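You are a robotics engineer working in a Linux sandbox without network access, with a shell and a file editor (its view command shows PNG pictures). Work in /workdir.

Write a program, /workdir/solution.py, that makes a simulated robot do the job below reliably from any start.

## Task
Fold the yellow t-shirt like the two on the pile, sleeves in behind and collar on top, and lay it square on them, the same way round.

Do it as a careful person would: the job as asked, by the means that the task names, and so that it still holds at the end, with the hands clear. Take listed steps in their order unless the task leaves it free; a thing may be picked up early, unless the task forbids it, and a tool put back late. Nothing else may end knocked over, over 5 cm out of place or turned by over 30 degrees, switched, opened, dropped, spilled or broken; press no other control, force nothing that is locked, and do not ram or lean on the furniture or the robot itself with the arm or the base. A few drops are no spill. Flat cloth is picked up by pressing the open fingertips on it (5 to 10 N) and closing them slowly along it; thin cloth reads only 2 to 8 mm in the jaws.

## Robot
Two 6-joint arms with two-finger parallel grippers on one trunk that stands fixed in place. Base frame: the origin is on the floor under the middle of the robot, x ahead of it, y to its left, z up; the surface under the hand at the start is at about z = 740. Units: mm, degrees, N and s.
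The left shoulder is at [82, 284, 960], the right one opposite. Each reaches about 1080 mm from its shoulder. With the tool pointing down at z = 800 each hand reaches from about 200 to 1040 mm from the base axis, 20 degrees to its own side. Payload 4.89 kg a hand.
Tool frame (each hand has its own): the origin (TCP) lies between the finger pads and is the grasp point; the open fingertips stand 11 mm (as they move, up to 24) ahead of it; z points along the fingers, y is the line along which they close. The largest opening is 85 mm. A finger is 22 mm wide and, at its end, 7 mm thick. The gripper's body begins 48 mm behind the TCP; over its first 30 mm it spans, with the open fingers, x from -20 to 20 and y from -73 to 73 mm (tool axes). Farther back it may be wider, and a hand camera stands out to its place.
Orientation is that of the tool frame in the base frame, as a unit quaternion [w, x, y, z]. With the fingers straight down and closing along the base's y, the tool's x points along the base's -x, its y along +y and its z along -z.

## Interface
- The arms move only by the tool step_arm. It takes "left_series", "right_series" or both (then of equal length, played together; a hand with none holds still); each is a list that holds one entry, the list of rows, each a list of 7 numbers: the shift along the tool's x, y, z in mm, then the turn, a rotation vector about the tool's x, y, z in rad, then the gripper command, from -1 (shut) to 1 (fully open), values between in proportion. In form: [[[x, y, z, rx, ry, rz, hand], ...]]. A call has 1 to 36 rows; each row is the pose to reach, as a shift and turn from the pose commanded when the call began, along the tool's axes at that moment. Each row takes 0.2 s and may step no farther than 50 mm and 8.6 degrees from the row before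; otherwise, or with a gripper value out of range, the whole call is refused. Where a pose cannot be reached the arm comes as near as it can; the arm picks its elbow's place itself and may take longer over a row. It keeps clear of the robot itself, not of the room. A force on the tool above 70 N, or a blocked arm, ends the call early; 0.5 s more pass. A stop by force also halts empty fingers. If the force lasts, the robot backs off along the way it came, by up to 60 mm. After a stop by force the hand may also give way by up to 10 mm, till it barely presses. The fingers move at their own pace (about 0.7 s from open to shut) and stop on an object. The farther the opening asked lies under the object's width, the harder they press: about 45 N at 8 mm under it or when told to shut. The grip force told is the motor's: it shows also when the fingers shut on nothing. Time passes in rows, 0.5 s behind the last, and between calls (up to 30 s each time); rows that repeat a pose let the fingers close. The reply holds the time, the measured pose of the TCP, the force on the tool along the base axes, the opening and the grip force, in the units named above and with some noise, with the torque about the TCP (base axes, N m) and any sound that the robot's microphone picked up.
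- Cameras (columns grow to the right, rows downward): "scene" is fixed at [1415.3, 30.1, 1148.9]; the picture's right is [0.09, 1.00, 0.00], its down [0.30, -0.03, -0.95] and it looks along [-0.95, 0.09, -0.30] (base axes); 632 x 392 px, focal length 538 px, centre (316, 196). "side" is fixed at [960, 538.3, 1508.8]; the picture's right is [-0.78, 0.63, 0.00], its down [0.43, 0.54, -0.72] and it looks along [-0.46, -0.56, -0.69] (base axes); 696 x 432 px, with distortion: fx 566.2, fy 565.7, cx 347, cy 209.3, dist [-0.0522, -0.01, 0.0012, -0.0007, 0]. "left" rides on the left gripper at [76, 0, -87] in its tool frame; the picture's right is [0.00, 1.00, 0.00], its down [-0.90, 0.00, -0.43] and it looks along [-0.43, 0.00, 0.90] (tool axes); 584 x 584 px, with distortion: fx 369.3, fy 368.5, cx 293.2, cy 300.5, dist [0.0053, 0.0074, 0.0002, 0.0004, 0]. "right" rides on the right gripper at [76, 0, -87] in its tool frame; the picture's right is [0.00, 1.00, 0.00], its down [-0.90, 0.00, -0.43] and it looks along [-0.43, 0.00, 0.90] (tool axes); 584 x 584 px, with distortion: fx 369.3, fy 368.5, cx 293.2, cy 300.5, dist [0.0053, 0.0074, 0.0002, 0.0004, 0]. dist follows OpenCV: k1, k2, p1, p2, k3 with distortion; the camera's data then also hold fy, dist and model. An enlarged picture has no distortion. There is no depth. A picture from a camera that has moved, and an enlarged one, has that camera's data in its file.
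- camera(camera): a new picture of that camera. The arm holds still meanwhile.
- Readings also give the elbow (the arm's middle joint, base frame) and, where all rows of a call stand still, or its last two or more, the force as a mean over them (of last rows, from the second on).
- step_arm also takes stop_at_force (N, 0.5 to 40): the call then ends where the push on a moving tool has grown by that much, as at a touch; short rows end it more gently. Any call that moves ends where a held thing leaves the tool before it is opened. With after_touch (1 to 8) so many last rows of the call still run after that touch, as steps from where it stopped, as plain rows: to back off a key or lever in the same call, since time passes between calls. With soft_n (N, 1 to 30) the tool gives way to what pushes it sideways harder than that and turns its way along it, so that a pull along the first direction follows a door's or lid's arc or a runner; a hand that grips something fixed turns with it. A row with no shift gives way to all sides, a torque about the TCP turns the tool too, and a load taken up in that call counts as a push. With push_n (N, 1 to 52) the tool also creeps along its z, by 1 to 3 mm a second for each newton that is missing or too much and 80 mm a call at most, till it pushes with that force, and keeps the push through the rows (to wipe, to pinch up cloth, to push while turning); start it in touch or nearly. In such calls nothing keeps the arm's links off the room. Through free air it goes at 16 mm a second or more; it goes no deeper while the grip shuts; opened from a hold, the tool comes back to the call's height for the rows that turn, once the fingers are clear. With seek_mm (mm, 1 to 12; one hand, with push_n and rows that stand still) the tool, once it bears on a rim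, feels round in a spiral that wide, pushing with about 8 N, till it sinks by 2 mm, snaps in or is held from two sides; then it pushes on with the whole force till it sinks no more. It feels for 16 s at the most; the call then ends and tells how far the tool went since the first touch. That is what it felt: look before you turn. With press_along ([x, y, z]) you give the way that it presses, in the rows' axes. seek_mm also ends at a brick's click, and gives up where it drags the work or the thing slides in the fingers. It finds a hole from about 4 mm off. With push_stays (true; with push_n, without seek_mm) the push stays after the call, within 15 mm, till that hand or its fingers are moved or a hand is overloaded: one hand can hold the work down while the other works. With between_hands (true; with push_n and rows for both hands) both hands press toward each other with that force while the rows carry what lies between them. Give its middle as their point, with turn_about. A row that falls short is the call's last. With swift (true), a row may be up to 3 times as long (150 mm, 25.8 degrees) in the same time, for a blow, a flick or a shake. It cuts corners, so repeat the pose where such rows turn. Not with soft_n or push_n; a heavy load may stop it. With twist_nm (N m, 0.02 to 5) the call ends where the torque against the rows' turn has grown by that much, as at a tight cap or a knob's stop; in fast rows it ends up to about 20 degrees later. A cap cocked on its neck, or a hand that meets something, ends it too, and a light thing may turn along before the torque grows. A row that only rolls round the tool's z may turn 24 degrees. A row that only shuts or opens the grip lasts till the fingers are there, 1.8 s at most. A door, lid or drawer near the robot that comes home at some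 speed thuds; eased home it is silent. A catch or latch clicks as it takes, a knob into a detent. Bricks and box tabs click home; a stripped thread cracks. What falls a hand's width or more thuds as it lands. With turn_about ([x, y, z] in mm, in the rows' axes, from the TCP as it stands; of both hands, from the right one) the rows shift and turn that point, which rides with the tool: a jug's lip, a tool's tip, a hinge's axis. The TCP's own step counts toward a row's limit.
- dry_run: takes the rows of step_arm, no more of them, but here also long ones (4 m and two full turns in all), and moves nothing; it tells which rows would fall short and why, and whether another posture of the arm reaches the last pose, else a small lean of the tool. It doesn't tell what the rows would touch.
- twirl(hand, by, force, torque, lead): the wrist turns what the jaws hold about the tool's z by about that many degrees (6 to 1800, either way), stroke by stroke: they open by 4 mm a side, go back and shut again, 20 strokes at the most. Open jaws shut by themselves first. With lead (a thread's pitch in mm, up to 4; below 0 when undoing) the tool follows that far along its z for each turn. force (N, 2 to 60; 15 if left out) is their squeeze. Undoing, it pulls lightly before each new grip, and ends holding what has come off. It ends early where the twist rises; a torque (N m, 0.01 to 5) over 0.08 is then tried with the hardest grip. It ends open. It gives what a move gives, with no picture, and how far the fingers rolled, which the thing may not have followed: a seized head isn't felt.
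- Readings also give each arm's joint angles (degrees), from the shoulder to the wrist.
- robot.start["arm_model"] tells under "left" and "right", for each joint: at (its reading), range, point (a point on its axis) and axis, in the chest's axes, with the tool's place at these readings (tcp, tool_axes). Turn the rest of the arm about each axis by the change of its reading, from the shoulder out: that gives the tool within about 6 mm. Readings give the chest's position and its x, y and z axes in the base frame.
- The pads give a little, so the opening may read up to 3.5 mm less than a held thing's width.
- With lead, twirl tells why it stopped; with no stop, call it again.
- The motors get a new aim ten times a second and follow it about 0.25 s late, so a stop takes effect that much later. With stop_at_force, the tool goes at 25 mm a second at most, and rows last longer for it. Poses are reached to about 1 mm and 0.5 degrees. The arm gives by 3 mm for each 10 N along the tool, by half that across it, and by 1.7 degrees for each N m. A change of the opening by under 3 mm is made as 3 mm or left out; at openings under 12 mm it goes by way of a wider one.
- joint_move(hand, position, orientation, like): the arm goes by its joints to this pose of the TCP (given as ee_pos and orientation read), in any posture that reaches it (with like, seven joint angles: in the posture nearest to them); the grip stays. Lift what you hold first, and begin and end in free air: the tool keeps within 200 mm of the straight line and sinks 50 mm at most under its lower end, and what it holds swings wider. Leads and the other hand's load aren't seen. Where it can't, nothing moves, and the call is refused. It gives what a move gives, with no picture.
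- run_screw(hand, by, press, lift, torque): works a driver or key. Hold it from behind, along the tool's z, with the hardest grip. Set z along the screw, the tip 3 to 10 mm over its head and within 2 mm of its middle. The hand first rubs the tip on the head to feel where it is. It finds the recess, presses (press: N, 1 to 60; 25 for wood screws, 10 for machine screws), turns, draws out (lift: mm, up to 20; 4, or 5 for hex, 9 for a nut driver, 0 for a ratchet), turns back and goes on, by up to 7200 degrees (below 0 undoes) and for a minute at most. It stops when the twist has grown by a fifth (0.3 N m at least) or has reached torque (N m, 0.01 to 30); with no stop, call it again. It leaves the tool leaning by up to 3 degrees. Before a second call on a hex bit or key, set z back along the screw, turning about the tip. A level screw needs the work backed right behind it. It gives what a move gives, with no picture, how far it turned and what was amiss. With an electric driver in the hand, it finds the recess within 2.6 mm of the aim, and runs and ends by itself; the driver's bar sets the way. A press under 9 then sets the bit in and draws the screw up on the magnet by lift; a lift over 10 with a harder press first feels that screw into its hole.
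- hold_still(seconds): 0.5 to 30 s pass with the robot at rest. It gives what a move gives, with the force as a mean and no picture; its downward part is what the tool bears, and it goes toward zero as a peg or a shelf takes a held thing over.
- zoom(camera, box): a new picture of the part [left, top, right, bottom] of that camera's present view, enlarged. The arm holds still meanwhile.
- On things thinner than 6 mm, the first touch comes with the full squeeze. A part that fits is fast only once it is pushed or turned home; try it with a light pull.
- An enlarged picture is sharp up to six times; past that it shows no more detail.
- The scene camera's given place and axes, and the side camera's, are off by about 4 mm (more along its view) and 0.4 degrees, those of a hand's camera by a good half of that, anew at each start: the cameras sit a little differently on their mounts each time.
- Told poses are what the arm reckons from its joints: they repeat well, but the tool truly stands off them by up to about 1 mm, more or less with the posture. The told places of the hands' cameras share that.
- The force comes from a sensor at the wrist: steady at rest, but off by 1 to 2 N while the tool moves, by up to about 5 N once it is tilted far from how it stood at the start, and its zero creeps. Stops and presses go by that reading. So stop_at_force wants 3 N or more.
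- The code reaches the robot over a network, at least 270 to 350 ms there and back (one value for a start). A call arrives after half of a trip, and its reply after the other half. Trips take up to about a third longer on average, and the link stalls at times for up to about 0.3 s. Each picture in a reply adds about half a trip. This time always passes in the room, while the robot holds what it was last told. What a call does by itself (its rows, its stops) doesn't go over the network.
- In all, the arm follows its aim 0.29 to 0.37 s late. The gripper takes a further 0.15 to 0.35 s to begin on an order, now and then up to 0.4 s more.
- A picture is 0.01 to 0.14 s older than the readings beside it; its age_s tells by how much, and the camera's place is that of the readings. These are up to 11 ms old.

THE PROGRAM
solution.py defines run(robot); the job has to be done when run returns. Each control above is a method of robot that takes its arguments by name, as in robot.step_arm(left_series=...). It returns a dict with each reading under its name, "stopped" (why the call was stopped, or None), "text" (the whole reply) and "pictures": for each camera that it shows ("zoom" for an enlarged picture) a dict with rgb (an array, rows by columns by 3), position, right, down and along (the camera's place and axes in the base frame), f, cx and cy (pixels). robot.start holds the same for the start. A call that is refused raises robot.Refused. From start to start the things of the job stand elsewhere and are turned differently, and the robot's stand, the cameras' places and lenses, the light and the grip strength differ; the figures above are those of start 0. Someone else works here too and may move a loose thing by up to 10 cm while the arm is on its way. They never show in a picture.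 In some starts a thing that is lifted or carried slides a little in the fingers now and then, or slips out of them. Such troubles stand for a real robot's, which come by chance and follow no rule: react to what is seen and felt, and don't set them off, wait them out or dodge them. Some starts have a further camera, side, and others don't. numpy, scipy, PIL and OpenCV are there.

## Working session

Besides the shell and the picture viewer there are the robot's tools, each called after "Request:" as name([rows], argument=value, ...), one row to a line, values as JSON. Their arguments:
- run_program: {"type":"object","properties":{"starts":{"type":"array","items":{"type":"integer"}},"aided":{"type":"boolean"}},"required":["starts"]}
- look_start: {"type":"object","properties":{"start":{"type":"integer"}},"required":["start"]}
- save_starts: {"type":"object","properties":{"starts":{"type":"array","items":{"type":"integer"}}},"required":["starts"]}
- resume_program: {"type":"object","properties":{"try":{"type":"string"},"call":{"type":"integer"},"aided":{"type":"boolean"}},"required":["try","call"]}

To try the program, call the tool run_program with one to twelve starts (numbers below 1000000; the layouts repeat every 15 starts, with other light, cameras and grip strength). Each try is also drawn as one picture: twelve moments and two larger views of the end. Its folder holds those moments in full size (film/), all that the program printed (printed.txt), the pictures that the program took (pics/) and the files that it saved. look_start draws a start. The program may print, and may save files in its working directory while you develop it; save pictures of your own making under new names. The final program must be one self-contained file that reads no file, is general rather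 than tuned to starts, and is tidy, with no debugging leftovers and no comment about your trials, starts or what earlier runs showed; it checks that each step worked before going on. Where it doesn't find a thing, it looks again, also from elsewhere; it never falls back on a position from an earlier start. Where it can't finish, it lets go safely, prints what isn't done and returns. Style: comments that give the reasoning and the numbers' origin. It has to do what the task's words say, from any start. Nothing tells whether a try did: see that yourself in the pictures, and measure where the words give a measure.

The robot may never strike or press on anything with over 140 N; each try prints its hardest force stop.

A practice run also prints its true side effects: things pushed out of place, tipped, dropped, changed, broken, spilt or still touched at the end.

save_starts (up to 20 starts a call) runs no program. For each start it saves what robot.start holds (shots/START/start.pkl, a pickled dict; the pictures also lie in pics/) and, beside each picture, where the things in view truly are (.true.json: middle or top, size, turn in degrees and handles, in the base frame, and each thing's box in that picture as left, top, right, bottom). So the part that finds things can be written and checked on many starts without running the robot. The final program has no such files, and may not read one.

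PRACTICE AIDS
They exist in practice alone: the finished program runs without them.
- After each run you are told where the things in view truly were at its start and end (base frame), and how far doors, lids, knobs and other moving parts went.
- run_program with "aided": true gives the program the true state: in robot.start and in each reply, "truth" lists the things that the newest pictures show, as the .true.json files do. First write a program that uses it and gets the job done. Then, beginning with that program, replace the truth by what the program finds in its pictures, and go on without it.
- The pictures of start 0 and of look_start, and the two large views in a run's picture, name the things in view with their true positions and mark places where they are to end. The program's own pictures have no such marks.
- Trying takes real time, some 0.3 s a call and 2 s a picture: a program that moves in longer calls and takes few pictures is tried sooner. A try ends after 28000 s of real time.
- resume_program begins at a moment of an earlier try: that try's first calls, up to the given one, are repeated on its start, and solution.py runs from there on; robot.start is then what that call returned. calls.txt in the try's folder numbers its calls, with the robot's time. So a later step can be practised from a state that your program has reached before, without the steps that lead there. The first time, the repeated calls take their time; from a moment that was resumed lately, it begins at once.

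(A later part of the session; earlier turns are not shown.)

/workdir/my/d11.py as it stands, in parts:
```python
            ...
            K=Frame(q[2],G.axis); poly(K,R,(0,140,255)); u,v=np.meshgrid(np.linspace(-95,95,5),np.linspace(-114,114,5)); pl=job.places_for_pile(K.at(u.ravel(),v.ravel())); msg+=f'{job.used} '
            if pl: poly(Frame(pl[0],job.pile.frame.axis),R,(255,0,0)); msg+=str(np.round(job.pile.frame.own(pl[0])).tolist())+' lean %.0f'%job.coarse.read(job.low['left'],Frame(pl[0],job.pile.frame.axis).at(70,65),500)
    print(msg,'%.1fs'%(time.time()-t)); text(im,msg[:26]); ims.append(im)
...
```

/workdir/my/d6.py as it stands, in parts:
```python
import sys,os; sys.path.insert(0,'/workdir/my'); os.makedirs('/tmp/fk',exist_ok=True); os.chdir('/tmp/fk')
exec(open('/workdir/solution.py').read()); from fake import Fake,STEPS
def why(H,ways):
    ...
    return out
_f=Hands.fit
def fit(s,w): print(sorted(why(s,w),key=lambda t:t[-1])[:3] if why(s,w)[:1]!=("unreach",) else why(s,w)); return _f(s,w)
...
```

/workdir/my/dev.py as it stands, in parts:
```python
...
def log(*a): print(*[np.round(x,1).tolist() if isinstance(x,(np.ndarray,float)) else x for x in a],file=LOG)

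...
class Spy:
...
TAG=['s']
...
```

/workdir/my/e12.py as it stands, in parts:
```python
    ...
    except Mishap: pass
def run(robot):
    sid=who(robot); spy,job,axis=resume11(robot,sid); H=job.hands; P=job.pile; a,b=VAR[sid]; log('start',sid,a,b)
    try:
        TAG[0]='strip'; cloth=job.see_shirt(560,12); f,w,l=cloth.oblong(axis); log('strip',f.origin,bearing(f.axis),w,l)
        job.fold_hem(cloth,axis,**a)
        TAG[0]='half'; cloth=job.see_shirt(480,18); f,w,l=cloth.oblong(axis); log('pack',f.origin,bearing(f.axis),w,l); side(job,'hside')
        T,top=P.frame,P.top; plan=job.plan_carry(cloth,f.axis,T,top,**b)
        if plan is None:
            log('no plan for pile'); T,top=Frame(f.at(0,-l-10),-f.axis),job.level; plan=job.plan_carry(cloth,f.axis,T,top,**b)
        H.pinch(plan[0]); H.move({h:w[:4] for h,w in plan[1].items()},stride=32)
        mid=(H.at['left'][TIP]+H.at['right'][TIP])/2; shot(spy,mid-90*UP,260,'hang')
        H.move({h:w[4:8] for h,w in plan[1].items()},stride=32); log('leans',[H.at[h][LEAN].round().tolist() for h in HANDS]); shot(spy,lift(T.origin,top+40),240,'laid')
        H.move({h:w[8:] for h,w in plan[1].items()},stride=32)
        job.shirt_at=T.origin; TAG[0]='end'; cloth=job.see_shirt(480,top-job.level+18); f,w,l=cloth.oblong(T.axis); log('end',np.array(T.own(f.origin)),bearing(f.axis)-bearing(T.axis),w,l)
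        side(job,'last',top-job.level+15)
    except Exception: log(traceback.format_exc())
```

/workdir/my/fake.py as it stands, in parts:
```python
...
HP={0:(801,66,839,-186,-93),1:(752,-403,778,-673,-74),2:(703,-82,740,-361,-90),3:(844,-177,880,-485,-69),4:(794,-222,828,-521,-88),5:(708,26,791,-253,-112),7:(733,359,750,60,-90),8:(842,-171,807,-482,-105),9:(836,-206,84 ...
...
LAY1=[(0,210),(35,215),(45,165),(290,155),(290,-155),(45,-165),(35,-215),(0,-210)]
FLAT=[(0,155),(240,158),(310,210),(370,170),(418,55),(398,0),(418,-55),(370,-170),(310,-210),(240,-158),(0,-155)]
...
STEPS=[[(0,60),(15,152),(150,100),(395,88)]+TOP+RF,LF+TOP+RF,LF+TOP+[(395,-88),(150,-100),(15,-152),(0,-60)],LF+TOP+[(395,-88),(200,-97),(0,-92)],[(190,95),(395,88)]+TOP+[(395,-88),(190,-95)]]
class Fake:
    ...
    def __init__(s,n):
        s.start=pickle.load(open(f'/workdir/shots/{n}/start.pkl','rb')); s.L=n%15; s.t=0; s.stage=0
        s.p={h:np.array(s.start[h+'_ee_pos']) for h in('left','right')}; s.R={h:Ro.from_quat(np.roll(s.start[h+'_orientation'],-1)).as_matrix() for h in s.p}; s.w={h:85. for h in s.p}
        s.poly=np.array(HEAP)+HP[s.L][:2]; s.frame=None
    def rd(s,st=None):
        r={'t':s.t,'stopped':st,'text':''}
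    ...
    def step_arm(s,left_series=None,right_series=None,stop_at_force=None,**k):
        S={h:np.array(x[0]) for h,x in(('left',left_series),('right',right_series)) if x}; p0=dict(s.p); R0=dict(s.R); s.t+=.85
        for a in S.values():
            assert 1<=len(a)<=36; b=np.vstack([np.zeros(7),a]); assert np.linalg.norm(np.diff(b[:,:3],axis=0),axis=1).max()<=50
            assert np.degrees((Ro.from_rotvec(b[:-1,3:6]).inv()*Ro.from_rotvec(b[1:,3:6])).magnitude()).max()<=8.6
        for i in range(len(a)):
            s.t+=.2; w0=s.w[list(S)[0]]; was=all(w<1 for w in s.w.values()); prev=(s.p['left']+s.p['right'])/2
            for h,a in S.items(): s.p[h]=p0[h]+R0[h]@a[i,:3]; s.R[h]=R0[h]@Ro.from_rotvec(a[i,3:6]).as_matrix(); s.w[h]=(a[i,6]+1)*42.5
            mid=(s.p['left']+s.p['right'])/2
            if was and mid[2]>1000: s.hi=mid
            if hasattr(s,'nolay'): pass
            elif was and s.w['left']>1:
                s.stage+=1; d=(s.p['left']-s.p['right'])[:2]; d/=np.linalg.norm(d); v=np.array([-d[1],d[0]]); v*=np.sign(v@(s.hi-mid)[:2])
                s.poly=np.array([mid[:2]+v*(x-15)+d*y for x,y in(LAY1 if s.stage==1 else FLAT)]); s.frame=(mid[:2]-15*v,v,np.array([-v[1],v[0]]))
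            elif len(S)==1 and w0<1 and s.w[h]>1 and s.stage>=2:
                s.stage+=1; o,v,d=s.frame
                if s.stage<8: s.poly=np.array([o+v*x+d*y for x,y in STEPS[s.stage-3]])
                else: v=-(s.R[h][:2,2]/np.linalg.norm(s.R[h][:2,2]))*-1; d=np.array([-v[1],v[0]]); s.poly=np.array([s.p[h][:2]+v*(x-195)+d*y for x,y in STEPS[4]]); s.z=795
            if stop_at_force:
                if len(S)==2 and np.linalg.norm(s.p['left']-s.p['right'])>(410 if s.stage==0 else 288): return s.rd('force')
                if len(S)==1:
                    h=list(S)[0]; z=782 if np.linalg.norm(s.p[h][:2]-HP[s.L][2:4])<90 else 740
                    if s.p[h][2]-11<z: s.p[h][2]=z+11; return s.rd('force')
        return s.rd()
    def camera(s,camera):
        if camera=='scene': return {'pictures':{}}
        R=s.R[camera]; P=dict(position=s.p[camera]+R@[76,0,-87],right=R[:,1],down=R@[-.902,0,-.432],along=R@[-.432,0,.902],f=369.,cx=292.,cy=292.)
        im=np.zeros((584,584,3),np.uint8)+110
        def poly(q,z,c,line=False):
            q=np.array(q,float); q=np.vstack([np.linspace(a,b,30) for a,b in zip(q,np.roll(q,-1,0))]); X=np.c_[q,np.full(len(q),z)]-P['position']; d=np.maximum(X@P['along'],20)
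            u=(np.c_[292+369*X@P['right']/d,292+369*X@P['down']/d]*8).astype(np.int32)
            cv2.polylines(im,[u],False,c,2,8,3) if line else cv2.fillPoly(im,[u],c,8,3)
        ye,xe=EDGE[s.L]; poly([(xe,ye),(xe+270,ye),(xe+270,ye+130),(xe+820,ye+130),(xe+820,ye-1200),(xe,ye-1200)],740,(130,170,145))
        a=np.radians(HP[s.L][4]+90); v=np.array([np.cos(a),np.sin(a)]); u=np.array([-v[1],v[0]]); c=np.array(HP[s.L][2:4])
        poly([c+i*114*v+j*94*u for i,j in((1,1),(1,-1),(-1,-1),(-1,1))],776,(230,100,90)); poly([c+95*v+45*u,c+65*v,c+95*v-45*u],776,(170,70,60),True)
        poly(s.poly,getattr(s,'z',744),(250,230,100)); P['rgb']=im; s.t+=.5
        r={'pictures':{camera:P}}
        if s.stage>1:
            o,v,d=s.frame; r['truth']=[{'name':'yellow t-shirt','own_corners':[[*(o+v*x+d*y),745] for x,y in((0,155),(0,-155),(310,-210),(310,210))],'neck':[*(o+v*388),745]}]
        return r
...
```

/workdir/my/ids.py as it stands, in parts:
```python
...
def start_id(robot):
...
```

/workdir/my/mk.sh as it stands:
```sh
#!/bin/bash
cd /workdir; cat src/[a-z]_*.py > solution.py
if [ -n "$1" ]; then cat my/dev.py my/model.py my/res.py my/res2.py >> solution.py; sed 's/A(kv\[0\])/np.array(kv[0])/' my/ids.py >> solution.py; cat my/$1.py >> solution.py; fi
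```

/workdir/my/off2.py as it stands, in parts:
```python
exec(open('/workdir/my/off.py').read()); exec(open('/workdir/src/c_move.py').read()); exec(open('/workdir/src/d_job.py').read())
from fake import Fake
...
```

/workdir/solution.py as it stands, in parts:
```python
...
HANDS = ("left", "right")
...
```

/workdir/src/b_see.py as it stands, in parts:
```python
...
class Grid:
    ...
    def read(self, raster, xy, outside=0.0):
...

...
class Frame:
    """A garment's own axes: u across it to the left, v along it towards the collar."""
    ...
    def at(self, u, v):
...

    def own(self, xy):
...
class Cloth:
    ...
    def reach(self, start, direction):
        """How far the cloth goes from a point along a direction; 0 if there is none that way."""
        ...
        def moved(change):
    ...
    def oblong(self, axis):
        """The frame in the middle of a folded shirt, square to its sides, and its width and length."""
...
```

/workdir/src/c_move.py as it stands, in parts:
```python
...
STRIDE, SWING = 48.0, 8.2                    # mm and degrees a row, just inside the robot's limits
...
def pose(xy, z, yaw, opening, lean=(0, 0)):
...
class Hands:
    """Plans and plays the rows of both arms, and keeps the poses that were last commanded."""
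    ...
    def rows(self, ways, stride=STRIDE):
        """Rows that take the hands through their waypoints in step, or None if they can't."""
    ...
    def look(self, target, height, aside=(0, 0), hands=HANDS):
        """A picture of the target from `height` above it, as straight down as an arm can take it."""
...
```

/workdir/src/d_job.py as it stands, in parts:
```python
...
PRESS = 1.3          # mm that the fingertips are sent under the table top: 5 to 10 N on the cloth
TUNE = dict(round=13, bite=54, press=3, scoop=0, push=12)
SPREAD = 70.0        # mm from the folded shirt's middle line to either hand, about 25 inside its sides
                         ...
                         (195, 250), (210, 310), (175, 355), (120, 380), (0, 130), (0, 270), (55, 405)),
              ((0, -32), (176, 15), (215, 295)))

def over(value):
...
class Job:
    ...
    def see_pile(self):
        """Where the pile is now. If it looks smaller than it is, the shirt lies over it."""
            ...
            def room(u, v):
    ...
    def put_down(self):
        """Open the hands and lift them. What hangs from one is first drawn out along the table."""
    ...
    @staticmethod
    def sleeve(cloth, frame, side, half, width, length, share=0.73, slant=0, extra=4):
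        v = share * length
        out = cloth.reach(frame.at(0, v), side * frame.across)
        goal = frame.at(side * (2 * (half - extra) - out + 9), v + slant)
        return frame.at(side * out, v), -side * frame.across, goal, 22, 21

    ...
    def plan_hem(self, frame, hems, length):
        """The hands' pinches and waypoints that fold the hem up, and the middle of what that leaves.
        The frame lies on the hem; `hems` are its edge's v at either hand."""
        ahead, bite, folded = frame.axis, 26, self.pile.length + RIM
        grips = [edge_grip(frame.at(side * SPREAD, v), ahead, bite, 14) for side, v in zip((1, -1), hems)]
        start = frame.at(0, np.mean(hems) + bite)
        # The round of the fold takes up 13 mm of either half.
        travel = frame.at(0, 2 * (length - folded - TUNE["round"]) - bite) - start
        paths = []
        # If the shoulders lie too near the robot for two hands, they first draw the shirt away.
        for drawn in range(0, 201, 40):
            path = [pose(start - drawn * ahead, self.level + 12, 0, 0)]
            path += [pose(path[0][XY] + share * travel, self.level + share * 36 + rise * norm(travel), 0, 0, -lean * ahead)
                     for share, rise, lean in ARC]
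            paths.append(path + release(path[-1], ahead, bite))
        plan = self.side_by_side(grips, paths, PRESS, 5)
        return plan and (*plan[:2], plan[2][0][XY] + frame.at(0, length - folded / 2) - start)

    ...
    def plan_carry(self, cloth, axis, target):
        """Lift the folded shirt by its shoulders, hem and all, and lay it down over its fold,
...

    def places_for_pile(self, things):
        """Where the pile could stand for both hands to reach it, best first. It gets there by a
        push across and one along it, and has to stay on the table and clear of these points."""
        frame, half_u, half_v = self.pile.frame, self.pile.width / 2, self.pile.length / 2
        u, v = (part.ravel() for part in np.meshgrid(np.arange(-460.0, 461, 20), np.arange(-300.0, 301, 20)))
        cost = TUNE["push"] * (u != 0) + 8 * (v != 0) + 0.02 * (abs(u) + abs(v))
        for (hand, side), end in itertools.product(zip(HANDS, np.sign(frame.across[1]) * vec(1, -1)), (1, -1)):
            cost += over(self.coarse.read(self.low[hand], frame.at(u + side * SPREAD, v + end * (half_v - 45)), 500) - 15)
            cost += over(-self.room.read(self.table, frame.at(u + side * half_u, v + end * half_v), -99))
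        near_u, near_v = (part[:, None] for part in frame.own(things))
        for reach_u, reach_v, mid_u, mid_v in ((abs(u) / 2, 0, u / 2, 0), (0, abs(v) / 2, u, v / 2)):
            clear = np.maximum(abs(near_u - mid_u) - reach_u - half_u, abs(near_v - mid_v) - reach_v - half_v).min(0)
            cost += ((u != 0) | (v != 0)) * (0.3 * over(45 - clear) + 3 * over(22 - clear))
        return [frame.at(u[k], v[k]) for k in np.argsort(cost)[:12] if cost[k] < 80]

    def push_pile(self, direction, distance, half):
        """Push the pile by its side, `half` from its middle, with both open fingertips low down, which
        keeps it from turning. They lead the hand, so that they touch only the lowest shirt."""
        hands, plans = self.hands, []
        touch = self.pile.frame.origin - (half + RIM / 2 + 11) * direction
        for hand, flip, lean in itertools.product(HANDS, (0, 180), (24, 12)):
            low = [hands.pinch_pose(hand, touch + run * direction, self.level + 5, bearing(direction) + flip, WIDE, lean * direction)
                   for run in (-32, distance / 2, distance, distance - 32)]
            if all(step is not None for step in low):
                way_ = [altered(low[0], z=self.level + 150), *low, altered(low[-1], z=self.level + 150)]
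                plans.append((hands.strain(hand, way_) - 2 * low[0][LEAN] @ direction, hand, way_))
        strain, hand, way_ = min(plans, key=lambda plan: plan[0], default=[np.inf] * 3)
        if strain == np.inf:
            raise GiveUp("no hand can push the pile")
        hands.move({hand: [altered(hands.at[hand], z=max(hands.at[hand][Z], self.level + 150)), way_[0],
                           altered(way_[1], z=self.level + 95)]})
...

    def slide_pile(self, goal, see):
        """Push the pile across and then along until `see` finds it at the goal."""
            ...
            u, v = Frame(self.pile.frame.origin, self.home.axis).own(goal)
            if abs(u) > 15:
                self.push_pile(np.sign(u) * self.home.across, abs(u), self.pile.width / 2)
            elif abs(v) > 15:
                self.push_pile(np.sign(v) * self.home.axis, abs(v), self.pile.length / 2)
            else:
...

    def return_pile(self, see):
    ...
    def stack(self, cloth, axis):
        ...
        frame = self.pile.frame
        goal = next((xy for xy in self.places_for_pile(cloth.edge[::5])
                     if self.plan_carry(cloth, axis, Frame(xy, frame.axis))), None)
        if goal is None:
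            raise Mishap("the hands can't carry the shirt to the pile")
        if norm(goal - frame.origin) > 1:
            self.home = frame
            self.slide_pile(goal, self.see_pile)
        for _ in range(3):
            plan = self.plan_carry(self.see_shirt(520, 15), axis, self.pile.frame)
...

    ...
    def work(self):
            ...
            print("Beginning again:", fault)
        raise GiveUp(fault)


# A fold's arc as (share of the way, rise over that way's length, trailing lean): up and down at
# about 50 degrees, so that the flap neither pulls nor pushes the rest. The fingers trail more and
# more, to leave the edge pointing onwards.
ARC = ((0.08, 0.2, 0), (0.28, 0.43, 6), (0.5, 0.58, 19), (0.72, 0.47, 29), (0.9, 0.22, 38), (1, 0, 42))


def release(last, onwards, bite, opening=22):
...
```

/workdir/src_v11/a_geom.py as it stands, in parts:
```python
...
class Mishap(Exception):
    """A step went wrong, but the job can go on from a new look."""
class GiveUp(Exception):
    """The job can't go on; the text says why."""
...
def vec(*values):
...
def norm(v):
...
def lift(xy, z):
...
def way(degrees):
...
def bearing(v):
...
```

View /workdir/my/v.png

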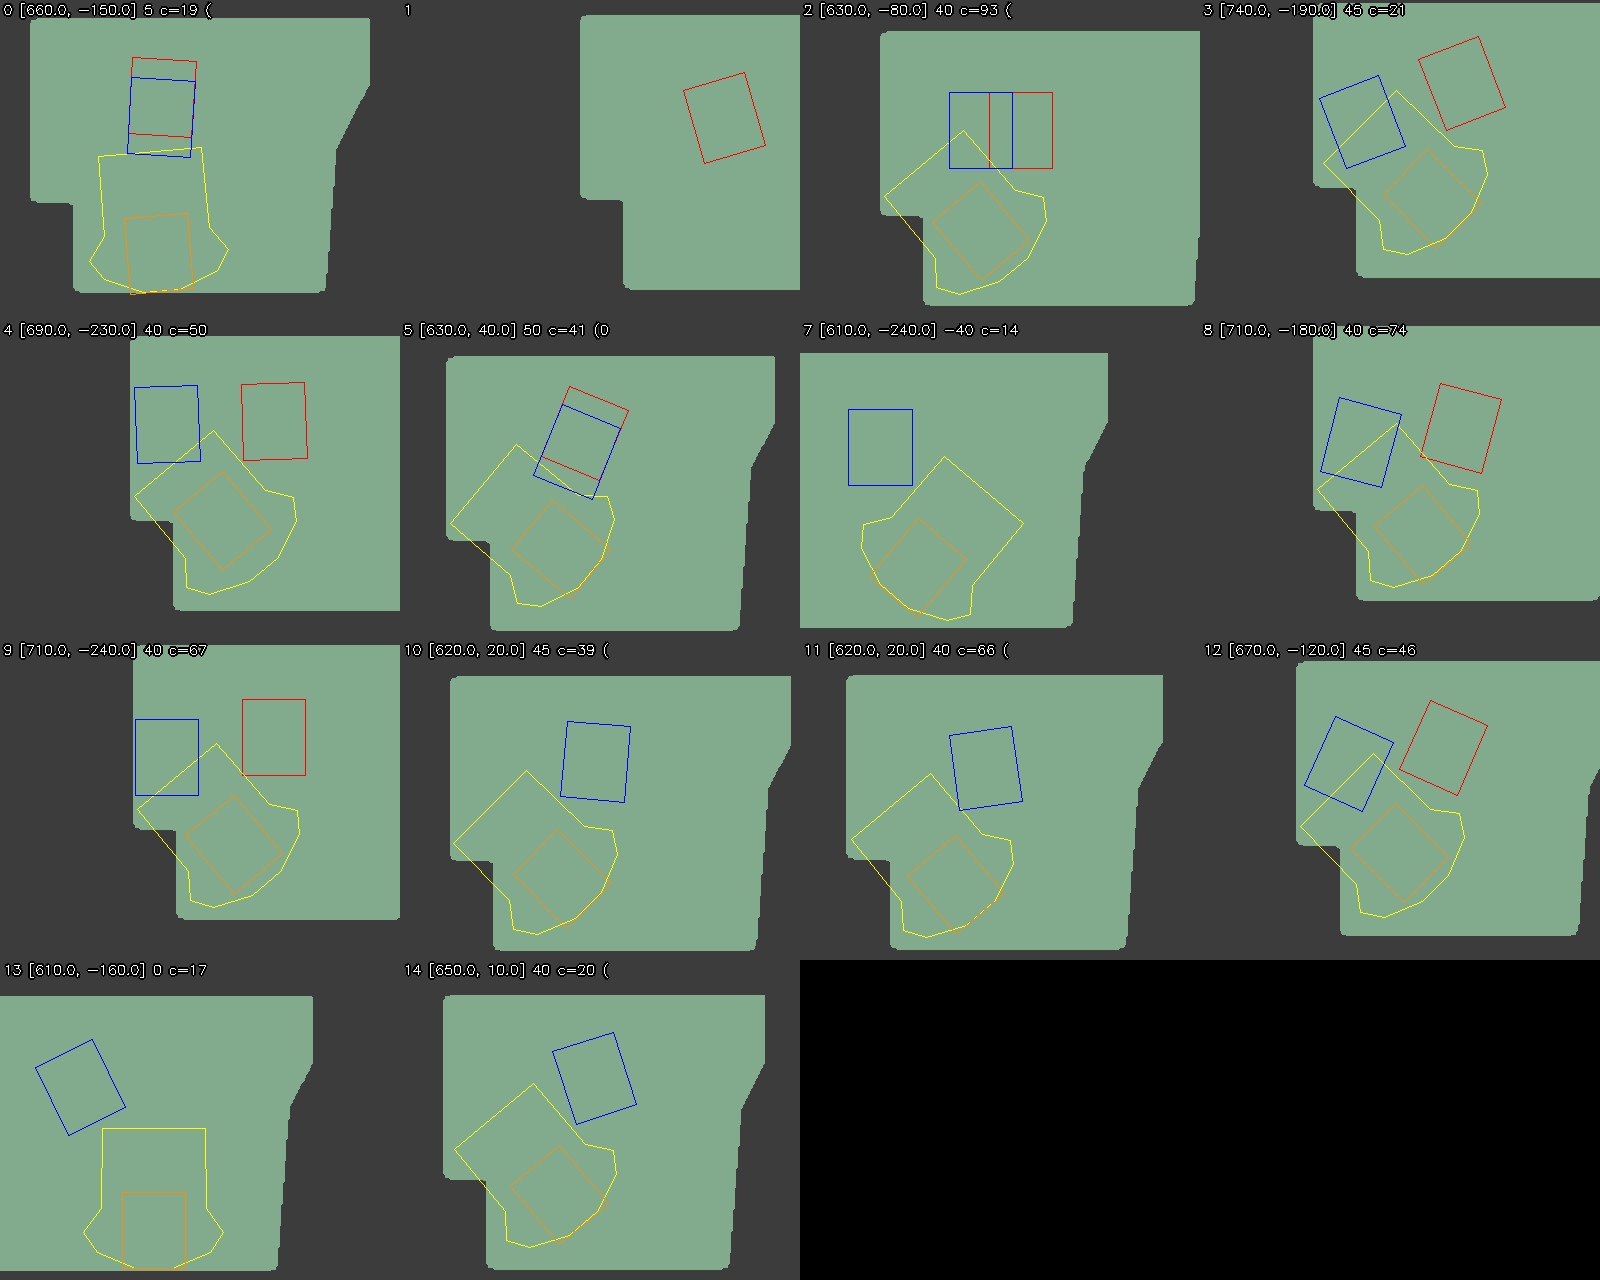

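```bash
cd /workdir && python - <<'E'
p='src/d_job.py'; s=open(p).read()
s=s.replace("((0, -32), (176, 15), (215, 295)))","((0, -32), (176, 15), (215, 295), (80, 420)))")
s=s.replace('''        for drawn in range(0, 201, 40):
            path = [pose(start''','''        for drawn in range(0, 201, 40):
            if self.room.read(self.table, frame.at(vec(-80, 80), length + 10 - drawn)).min() < 0:
                continue
            path = [pose(start''')
s=s.replace("# If the shoulders lie too near the robot for two hands, they first draw the shirt away.","# If the shoulders lie too near the robot or the table's edge, the hands first draw the shirt away.")
s=s.replace("share=0.73, slant=0, extra=4):\n        v = share * length","slant=0, extra=4):\n        v = TUNE['share'] * length").replace("scoop=0, push=12)","scoop=0, push=12, share=0.73)")
s=s.replace('''        raise GiveUp(fault)
''','''        raise GiveUp(fault)

    def leave(self):
        """Lay down what the hands hold, and bring the pile back if it was moved."""
        self.put_down()
        if self.home is not None:
            self.see_pile()
            self.return_pile(self.see_pile)
''')
s+='''

def run(robot):
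    job = Job(robot)
    try:
        job.work()
        print("The yellow t-shirt lies folded on the pile.")
    except (GiveUp, Mishap, robot.Refused) as reason:
        print("Not done: the yellow t-shirt is not neatly on the pile;", reason)
        try:
            job.leave()
        except (GiveUp, Mishap, robot.Refused) as reason:
            print("Things could not all be put back;", reason)
'''
open(p,'w').write(s)
E
cat > my/trace.py <<'E'

# ======================= tracing
def wrap_tag(name,tag,show=None):
    f=getattr(Job,name)
    def g(s,*a,**k):
        if tag: TAG[0]=tag
        r=f(s,*a,**k)
        if show: log(name,*show(s,r,*a))
        return r
    setattr(Job,name,g)
_mi=Mishap.__init__
def mi(s,*a): log('MISHAP',*a); _mi(s,*a)
Mishap.__init__=mi
_gi=GiveUp.__init__
def gi(s,*a): log('GIVEUP',*a); _gi(s,*a)
GiveUp.__init__=gi
def ob(c,a):
    f,w,l=c.oblong(a); return f.origin,bearing(f.axis),w,l
def truth_fit(s):
    y,p=s.hands.robot.y,s.hands.robot.pile
    if not(y and p): return ''
    F=Frame(p['centre'][:2],way(p['yaw']+90)); F=Frame(F.origin,F.axis*np.sign(F.axis@s.pile.frame.axis))
    return 'TRUE corners %s neck %s top %s pile %s %s'%(np.round(F.own(np.array(y['corners'])[:,:2])).T.astype(int).tolist(),np.round(F.own(np.array(y['neck'][:2]))).tolist(),y['top_z']-782,p['centre'][:2],p['yaw'])
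wrap_tag('survey','s',lambda s,r:(s.pile.frame.origin,bearing(s.pile.frame.axis),s.pile.width,s.pile.length,s.pile.top,s.level))
wrap_tag('open_out','o',lambda s,r:(r[1].frame.origin,bearing(r[1].frame.axis),r[1].width))
wrap_tag('plan_lay',None,lambda s,r,*a:(r and (r[2].tolist(),r[3],r[4]),))
wrap_tag('is_flat',None,lambda s,r,c,h:(r,h.fault,h.width,c.area/1000,c.reach(h.frame.origin,h.frame.axis)))
wrap_tag('fold_sides','f',lambda s,r,*a:ob(*r))
wrap_tag('fold_hem','half',lambda s,r,*a:(*ob(*r),s.used))
wrap_tag('stack','st',lambda s,r,*a:(s.used,))
wrap_tag('see_pile',None,lambda s,r:(s.pile.frame.origin,bearing(s.pile.frame.axis)))
wrap_tag('see_stack','back',lambda s,r:(s.pile.frame.origin,bearing(s.pile.frame.axis),truth_fit(s)))
wrap_tag('push_pile',None,lambda s,r,d,x,h:(d,x))
wrap_tag('drag','o',lambda s,r,*a:())
_ss=Job.see_shirt
def ss(s,*a,**k): s.last=_ss(s,*a,**k); return s.last
Job.see_shirt=ss
def ext(s):
    u,v=s.pile.frame.own(s.last.edge); return np.array([u.min(),u.max(),v.min(),v.max()])
wrap_tag('fault','end',lambda s,r:(r,ext(s),*ob(s.last,s.pile.frame.axis)[1:],truth_fit(s)))
_run=run
def side(job,tag,z):
    TAG[0]=tag
    try: job.hands.look(lift(job.shirt_at,job.level+z),150,aside=vec(0,-280),hands=('right',))
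    except Mishap: pass
E
sed -i 's#my/res2.py#my/res2.py my/trace.py#' my/mk.sh
cat > my/e13.py <<'E'
VAR={0:dict(push=60,bite=46),2:dict(share=.69),3:dict(bite=62,share=.76),4:dict(press=1.3,scoop=5),5:dict(push=60,share=.69),7:dict(bite=46,share=.76),8:dict(bite=62,press=1.3),9:dict(),10:dict(bite=46,press=1.3,scoop=5,share=.69),11:dict(share=.76),12:dict(bite=46),13:dict(bite=62,share=.69)}
_fa=Job.fault
def fa(s):
    r=_fa(s); side(s,'side',55); return None
Job.fault=fa
def run(robot):
    sid=start_id(robot); TUNE.update(VAR.get(sid%15,{})); log('start',sid,TUNE)
    try: _run(Spy(robot,430))
    except TimeUp: log('time up')
    except Exception: log(traceback.format_exc())
E
python - <<'E'
p='/workdir/my/fake.py'; s=open(p).read()
a=s.index("            if hasattr(s,'nolay')"); b=s.index("            if stop_at_force:")
s=s[:a]+'''            if hasattr(s,'nolay'): pass
            elif was and s.w['left']>1:
                s.stage+=1; d=(s.p['left']-s.p['right'])[:2]; d/=np.linalg.norm(d); v=np.array([-d[1],d[0]])
                if s.stage<3:
                    v*=np.sign(v@(s.hi-mid)[:2]); s.poly=np.array([mid[:2]+v*(x-15)+d*y for x,y in(LAY1 if s.stage==1 else FLAT)]); s.frame=(mid[:2]-15*v,v,np.array([-v[1],v[0]]))
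                else:
                    v=s.frame[1] if s.stage==7 else -v*np.sign(-v[0]); d=np.array([-v[1],v[0]]); mid=sum(s.p[h]+24*s.R[h][:,2] for h in s.p)/2
                    s.poly=np.array([mid[:2]+v*(x-(345 if s.stage==7 else 345))+d*y for x,y in STEPS[4]])
                    if s.stage==8: s.z=795
            elif len(S)==1 and w0<1 and s.w[h]>1 and s.stage>=2:
                s.stage+=1; o,v,d=s.frame; s.poly=np.array([o+v*x+d*y for x,y in STEPS[s.stage-3]])
            if len(S)==1 and stop_at_force==20:
                mv=(s.p[h]-pl[h])[:2]; go=min(np.linalg.norm(mv),max(0,np.linalg.norm((s.p[h]-p0[h])[:2])-32)); mv*=go/(np.linalg.norm(mv)+1e-9); s.pile=s.pile+mv
                if s.stage>=8: s.poly=s.poly+mv
'''+s[b:]
s=s.replace("s.t+=.2; w0=","s.t+=.2; pl=dict(s.p); w0=").replace("s.frame=None\n","s.frame=None; s.pile=np.array(HP[s.L][2:4],float)\n").replace("c=np.array(HP[s.L][2:4])\n","c=s.pile\n").replace("            if stop_at_force:","            if stop_at_force and stop_at_force<5:")
open(p,'w').write(s)
E
my/mk.sh e13; python my/fake.py 4,12 2>&1 | cut -c1-170 | tail -50
```

```text
Not done: the yellow t-shirt is not neatly on the pile; the yellow shirt is not in sight
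== start 4 sim 75 cpu 3.0
start 4 {'round': 13, 'bite': 54, 'press': 1.3, 'scoop': 5, 'push': 12, 'share': 0.73}
survey [828.1, -521.0] 2.0 189.5 229.4 782.0 740.0
plan_lay ([330.0, -410.0], 180, (0, 0))
MISHAP a pose is out of reach
GIVEUP the yellow shirt is not in sight
Not done: the yellow t-shirt is not neatly on the pile; no hand can push the pile
== start 12 sim 193 cpu 6.9
start 12 {'round': 13, 'bite': 46, 'press': 3, 'scoop': 0, 'push': 12, 'share': 0.73}
survey [808.1, -429.1] -24.0 189.0 229.5 782.0 740.0
plan_lay ([320.0, -350.0], 180, (0, 0))
is_flat False 0.6 316.4 98.1 289.0
plan_lay ([670.0, -120.0], 45, (0, 0))
is_flat True 0.3 311.4 134.1 398.0
open_out [688.1, -102.1] -135.0 311.4
fold_sides [541.1, -248.6] -135.0 188.0 414.6
fold_hem [504.9, -284.9] -135.0 181.0 222.9 (0.2, 7, 0)
see_pile [808.0, -429.2] -24.0
push_pile [0.4, 0.9] 260.0
see_pile [914.5, -190.5] -24.0
GIVEUP no hand can push the pile
see_pile [914.5, -190.4] -23.9
push_pile [-0.4, -0.9] 261.5
see_pile [811.3, -424.3] -24.0
```

```bash
cd /workdir && python - <<'E'
p='src/d_job.py'; s=open(p).read()
a=s.index("    def places_for_pile"); b=s.index("    def push_pile")
s=s[:a]+'''    def places_for_pile(self, things):
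        """Where the pile could stand for both hands to reach it, best first, each with the corner
        of its way there. It goes by a push across and one along it, in either order, and has to
        stay on the table and clear of these points."""
        frame, half = self.pile.frame, vec(self.pile.width, self.pile.length) / 2
        steps = np.array(list(itertools.product(np.arange(-460.0, 461, 20), np.arange(-300.0, 301, 20))))
        goal, via = np.vstack([steps, steps]), np.vstack([steps * (1, 0), steps * (0, 1)])

        def lean(hand, own):
            return self.coarse.read(self.low[hand], frame.at(*own.T), 500)

        # Costs count as degrees of lean: up to 15 do no harm, and a push is worth 10.
        cost = TUNE["push"] * (goal != 0).sum(1) + 0.02 * abs(goal).sum(1)
        for (hand, side), end in itertools.product(zip(HANDS, np.sign(frame.across[1]) * vec(1, -1)), (1, -1)):
            cost += over(lean(hand, goal + (side * SPREAD, end * (half[1] - 45))) - 15)
            cost += over(-self.room.read(self.table, frame.at(*(goal + (side, end) * half).T), -99))
        points = np.column_stack(frame.own(things))[:, None]
        for start, end in ((0 * via, via), (via, goal)):
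            clear = (abs(points - (start + end) / 2) - abs(end - start) / 2 - half).max(2).min(0)
            pusher = np.min([lean(hand, start - np.sign(end - start) * (half + 50)) for hand in HANDS], 0)
            cost += (start != end).any(1) * (0.3 * over(45 - clear) + 3 * over(22 - clear) + pusher)
        return [(frame.at(*via[k]), frame.at(*goal[k])) for k in np.argsort(cost)[:16] if cost[k] < 80]

'''+s[b:]
s=s.replace('''        goal = next((xy for xy in self.places_for_pile(cloth.edge[::5])
                     if self.plan_carry(cloth, axis, Frame(xy, frame.axis))), None)
        if goal is None:
            raise Mishap("the hands can't carry the shirt to the pile")
        if norm(goal - frame.origin) > 1:
            self.home = frame
            self.slide_pile(goal, self.see_pile)
''','''        stops = next((stops for stops in self.places_for_pile(cloth.edge[::8])
                      if self.plan_carry(cloth, axis, Frame(stops[-1], frame.axis))), None)
        if stops is None:
            raise Mishap("the hands can't carry the shirt to the pile")
        if norm(stops[-1] - frame.origin) > 1:
            self.home = frame
            for stop in stops:
                self.slide_pile(stop, self.see_pile)
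''').replace("if abs(u) > 15:","if abs(u) > 18:").replace("elif abs(v) > 15:","elif abs(v) > 18:").replace("push=12","push=10")
open(p,'w').write(s)
p='src/c_move.py'; s=open(p).read()
open(p,'w').write(s)
E
sed -i 's/Frame(pl\[0\],/Frame(pl[0][1],/g; s/own(pl\[0\])/own(np.array(pl[0]))/' my/d11.py
cat > my/d12.py <<'E'
import sys,os; sys.path.insert(0,'/workdir/my'); os.makedirs('/tmp/fk',exist_ok=True); os.chdir('/tmp/fk')
exec(open('/workdir/solution.py').read()); from fake import Fake
src=open('/workdir/my/d6.py').read(); exec(src[src.index('def why'):src.index('_f=Hands')])
_m=Hands.move
def m(s,ways,stride=STRIDE,**k):
    if s.rows(ways,stride) is None: print('FAIL',why(s,ways) if len(ways)==2 else '',{h:[s.at[h].round().tolist()]+[p.round().tolist() for p in w] for h,w in ways.items()}); traceback.print_stack(limit=3)
    return _m(s,ways,stride,**k)
Hands.move=m
run(Fake(int(sys.argv[1])))
E
my/mk.sh e13; python my/d12.py 4 2>&1 | cut -c1-900 | head
```

```text
  File "<string>", line 981, in lay_by_ends
  File "<string>", line 1102, in lay_out
  File "/workdir/my/d12.py", line 6, in m
    if s.rows(ways,stride) is None: print('FAIL',why(s,ways) if len(ways)==2 else '',{h:[s.at[h].round().tolist()]+[p.round().tolist() for p in w] for h,w in ways.items()}); traceback.print_stack(limit=3)
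FAIL [] {'left': [[695.0, -203.0, 1085.0, -90.0, 36.0, -0.0, 0.0], [695.0, -206.0, 1085.0, -90.0, 36.0, -0.0, 0.0], [605.0, -206.0, 1020.0, -90.0, 30.0, -0.0, 0.0], [370.0, -206.0, 790.0, -90.0, 28.0, -0.0, 0.0], [330.0, -206.0, 755.0, -90.0, 28.0, -0.0, 0.0], [330.0, -206.0, 755.0, -90.0, 28.0, -0.0, 28.0], [304.0, -206.0, 770.0, -90.0, 22.0, -0.0, 28.0], [304.0, -206.0, 870.0, -90.0, -0.0, 0.0, 28.0]], 'right': [[695.0, -617.0, 1085.0, 90.0, 36.0, 0.0, 0.0], [695.0, -614.0, 1085.0, 90.0, 36.0, -0.0, 0.0], [605.0, -614.0, 1020.0, 90.0, 30.0, -0.0, 0.0], [370.0, -614.0, 790.0, 90.0, 28.0, -0.0, 0.0], [330.0, -614.0, 755.0, 90.0, 28.0, -0.0, 0.0], [330.0, -614.0, 755.0, 90.0, 28.0, -0.0, 28.0], [304.0, -614.0, 770.0, 90.0, 22.0, -0.0, 28.0], [304.0, -614.0, 870.0, 90.0, -0.0, 0.0, 28.0]]}
Not done: the yellow t-shirt is not neatly on the pile; the yellow shirt is not in sight
```

```bash
cd /workdir; wc -l src/*.py my/*.py | tail -40; cat src/a_geom.py
```

```text
    21 my/e12.py
    10 my/e13.py
    32 my/e2.py
    76 my/e3.py
    26 my/e4.py
   110 my/e7.py
    48 my/e8.py
    74 my/e9.py
    74 my/fake.py
    51 my/fitkin.py
    26 my/fitkin2.py
    25 my/fv.py
     4 my/ids.py
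    37 my/kin.py
    11 my/lg.py
    55 my/lib0.py
     1 my/model.py
    16 my/montage.py
    22 my/off.py
     4 my/off2.py
    34 my/ortho0.py
    23 my/osheet.py
    12 my/pk.py
    19 my/res.py
    15 my/res2.py
    13 my/sh.py
    16 my/sheet.py
    11 my/t1.py
     6 my/t2.py
    11 my/t3.py
    11 my/t4.py
    14 my/t5.py
    16 my/t6.py
     8 my/t7.py
    20 my/t8.py
    11 my/t9.py
    45 my/trace.py
    56 my/x8.py
     8 my/zs.py
  2959 total
import itertools

import cv2
import numpy as np
from scipy import ndimage, optimize
from scipy.spatial.transform import Rotation

HANDS = ("left", "right")
UP = np.array([0.0, 0.0, 1.0])
TOOL_DOWN = np.diag([-1.0, 1.0, -1.0])       # fingers down, closing along the base's y
CAMERA = np.array([76.0, 0.0, -87.0])        # a hand's camera, in its tool frame
CAMERA_LEAN = 25.6                           # degrees from the tool's z to that camera's axis
WIDE = 85.0                                  # the largest opening
TABLE = 740.0                                # the table top, as the task gives it; it is felt later
# The robot stops the axis of each of these parts so far from an arm's thick links, and from its beam.
ARM_BERTH = {"gripper": 132, "camera": 115, "flange": 168, "wrist": 152}
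BEAM_BERTH = {"gripper": 105, "camera": 85, "flange": 110, "wrist": 110}
MARGIN = 6.0                                 # mm kept from every limit: the arm model's own error


class Mishap(Exception):
    """A step went wrong, but the job can go on from a new look."""


class GiveUp(Exception):
    """The job can't go on; the text says why."""


# ---------------------------------------------------------------- geometry

def vec(*values):
    return np.array(values, float)


def norm(v):
    return np.linalg.norm(v, axis=-1)


def unit(v):
    return v / (norm(v) + 1e-9)


def dot(a, b):
    return (a * b).sum(-1)


def lift(xy, z):
    return vec(xy[0], xy[1], z)


def way(degrees):
    return vec(np.cos(np.radians(degrees)), np.sin(np.radians(degrees)))


def bearing(v):
    return np.degrees(np.arctan2(v[1], v[0]))


def left_of(v):
    return vec(-v[1], v[0])


def wrap(degrees):
    return (degrees + 180) % 360 - 180


def turn(axis, degrees):
    """Rotation matrix about an axis; a stack of them for an array of angles."""
    return Rotation.from_rotvec(np.multiply.outer(np.radians(degrees), axis)).as_matrix()


def tip_ahead(opening):
    """How far the fingertips stand ahead of the TCP. They swing on 57 mm links, from 11 mm
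    when open to 24 mm when shut."""
    return np.sqrt(57.0 ** 2 - (opening / 2 - 6) ** 2) - 32.8


def gap(a0, a1, b0, b1):
    """Distance between the segments a0-a1 and b0-b1 (also for arrays of segments)."""
    da, db, off = a1 - a0, b1 - b0, a0 - b0
    aa, bb, ab = dot(da, da) + 1e-9, dot(db, db) + 1e-9, dot(da, db)
    ao, bo = dot(da, off), dot(db, off)
    s = np.clip((ab * bo - ao * bb) / (aa * bb - ab * ab + 1e-9), 0, 1)
    t = np.clip((ab * s + bo) / bb, 0, 1)
    s = np.clip((ab * t - ao) / aa, 0, 1)
    return norm(off + da * s[..., None] - db * t[..., None])


class Arm:
    """One arm's kinematics in closed form, elbow up, with the lengths of robot.start's model."""

    def __init__(self, model, chest):
        points, axes = np.array(model["point"]), np.array(model["axis"])
        normal = axes[1]
        upper, fore = points[3] - points[1], points[4] - points[3]
        self.base = chest + points[0]
        self.upper = norm(upper - normal * (upper @ normal))
        self.fore = norm(fore - normal * (fore @ normal))
        step = (points[6] - points[5]) @ axes[5]
        wrist = points[5] + axes[5] * step
        self.wrist_link = abs(step)
        self.hand_link = norm(np.array(model["tcp"]) - wrist)
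        self.offset = (wrist - points[0]) @ normal

    def solve(self, pos, rot):
        """The links as (end, end, radius), and the mm to spare before a joint's limit."""
        wrist = pos - self.hand_link * rot[..., 2]
        out = wrist - self.base
        radius = norm(out[..., :2])
        head = np.arctan2(out[..., 1], out[..., 0]) - np.arcsin(np.clip(self.offset / radius, -1, 1))
        ahead = np.stack([np.cos(head), np.sin(head), 0 * head], -1)
        aside = np.cross(UP, ahead)
        link = np.cross(rot[..., 2], aside)
        link /= norm(link)[..., None] + 1e-9
        bend = wrist - self.wrist_link * link
        fore_end = bend - self.offset * aside
        level, up = dot(fore_end - self.base, ahead), (fore_end - self.base)[..., 2]
        span = np.hypot(level, up)
        rise = np.arctan2(up, level) + np.arccos(np.clip(
            (self.upper ** 2 + span ** 2 - self.fore ** 2) / (2 * self.upper * span), -1, 1))
        elbow = self.base + self.upper * (ahead * np.cos(rise)[..., None] + UP * np.sin(rise)[..., None])
        roll = np.degrees(np.arctan2(dot(rot[..., 1], link), -dot(rot[..., 0], link)))
        base, shoulder = self.base + 0 * wrist, self.base + self.offset * aside
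        flange, camera = pos - 130 * rot[..., 2], pos + rot @ CAMERA
        links = {"foot": (base - 162 * UP, base, 80), "shoulder": (base, shoulder, 80),
                 "upper": (shoulder, elbow + self.offset * aside, 80), "fore": (elbow, fore_end, 65),
                 "bend": (fore_end, bend, 55), "wrist": (bend, wrist, 58), "flange": (wrist, flange, 60),
                 "gripper": (flange, pos - 25 * rot[..., 2], 48), "camera": (camera, camera, 30)}
        # Short of a straight elbow, of a wrist over the first axis, of an upper arm leant far
        # back and of the last joint's 175 degrees; a degree counts as 3 mm.
        spare = np.min([self.upper + self.fore - 10 - span, span - 160, radius - 150,
                        3 * (138 - np.degrees(rise)), 3 * (168 - abs(roll))], 0)
        return links, spare

    def spare(self, pos, rot):
        """Mm to spare at this pose; below 0 the arm would stop short of it."""
        links, spare = self.solve(pos, rot)
        # The front edge of the beam that carries both arms.
        beam = [vec(self.base[0] + 60, y, self.base[2] - 192) + 0 * pos for y in (-600, 600)]
        for part, berth in BEAM_BERTH.items():
            spare = np.minimum(spare, gap(*links[part][:2], *beam) - berth)
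        return np.minimum(spare, hand_to_arm(links, links))


def hand_to_arm(hand, arm):
    """Mm to spare between one arm's hand and wrist and the thick links of the same or the other arm."""
    return np.min([gap(*hand[part][:2], *arm[link][:2]) - berth
                   for part, berth in ARM_BERTH.items() for link in ("foot", "shoulder", "upper")], 0)


def between_arms(first, second):
    """Mm to spare between two arms' links."""
    return np.min([gap(a0, a1, b0, b1) - ra - rb for a0, a1, ra in first.values() for b0, b1, rb in second.values()]
                  + [hand_to_arm(first, second) - MARGIN, hand_to_arm(second, first) - MARGIN], 0)
```

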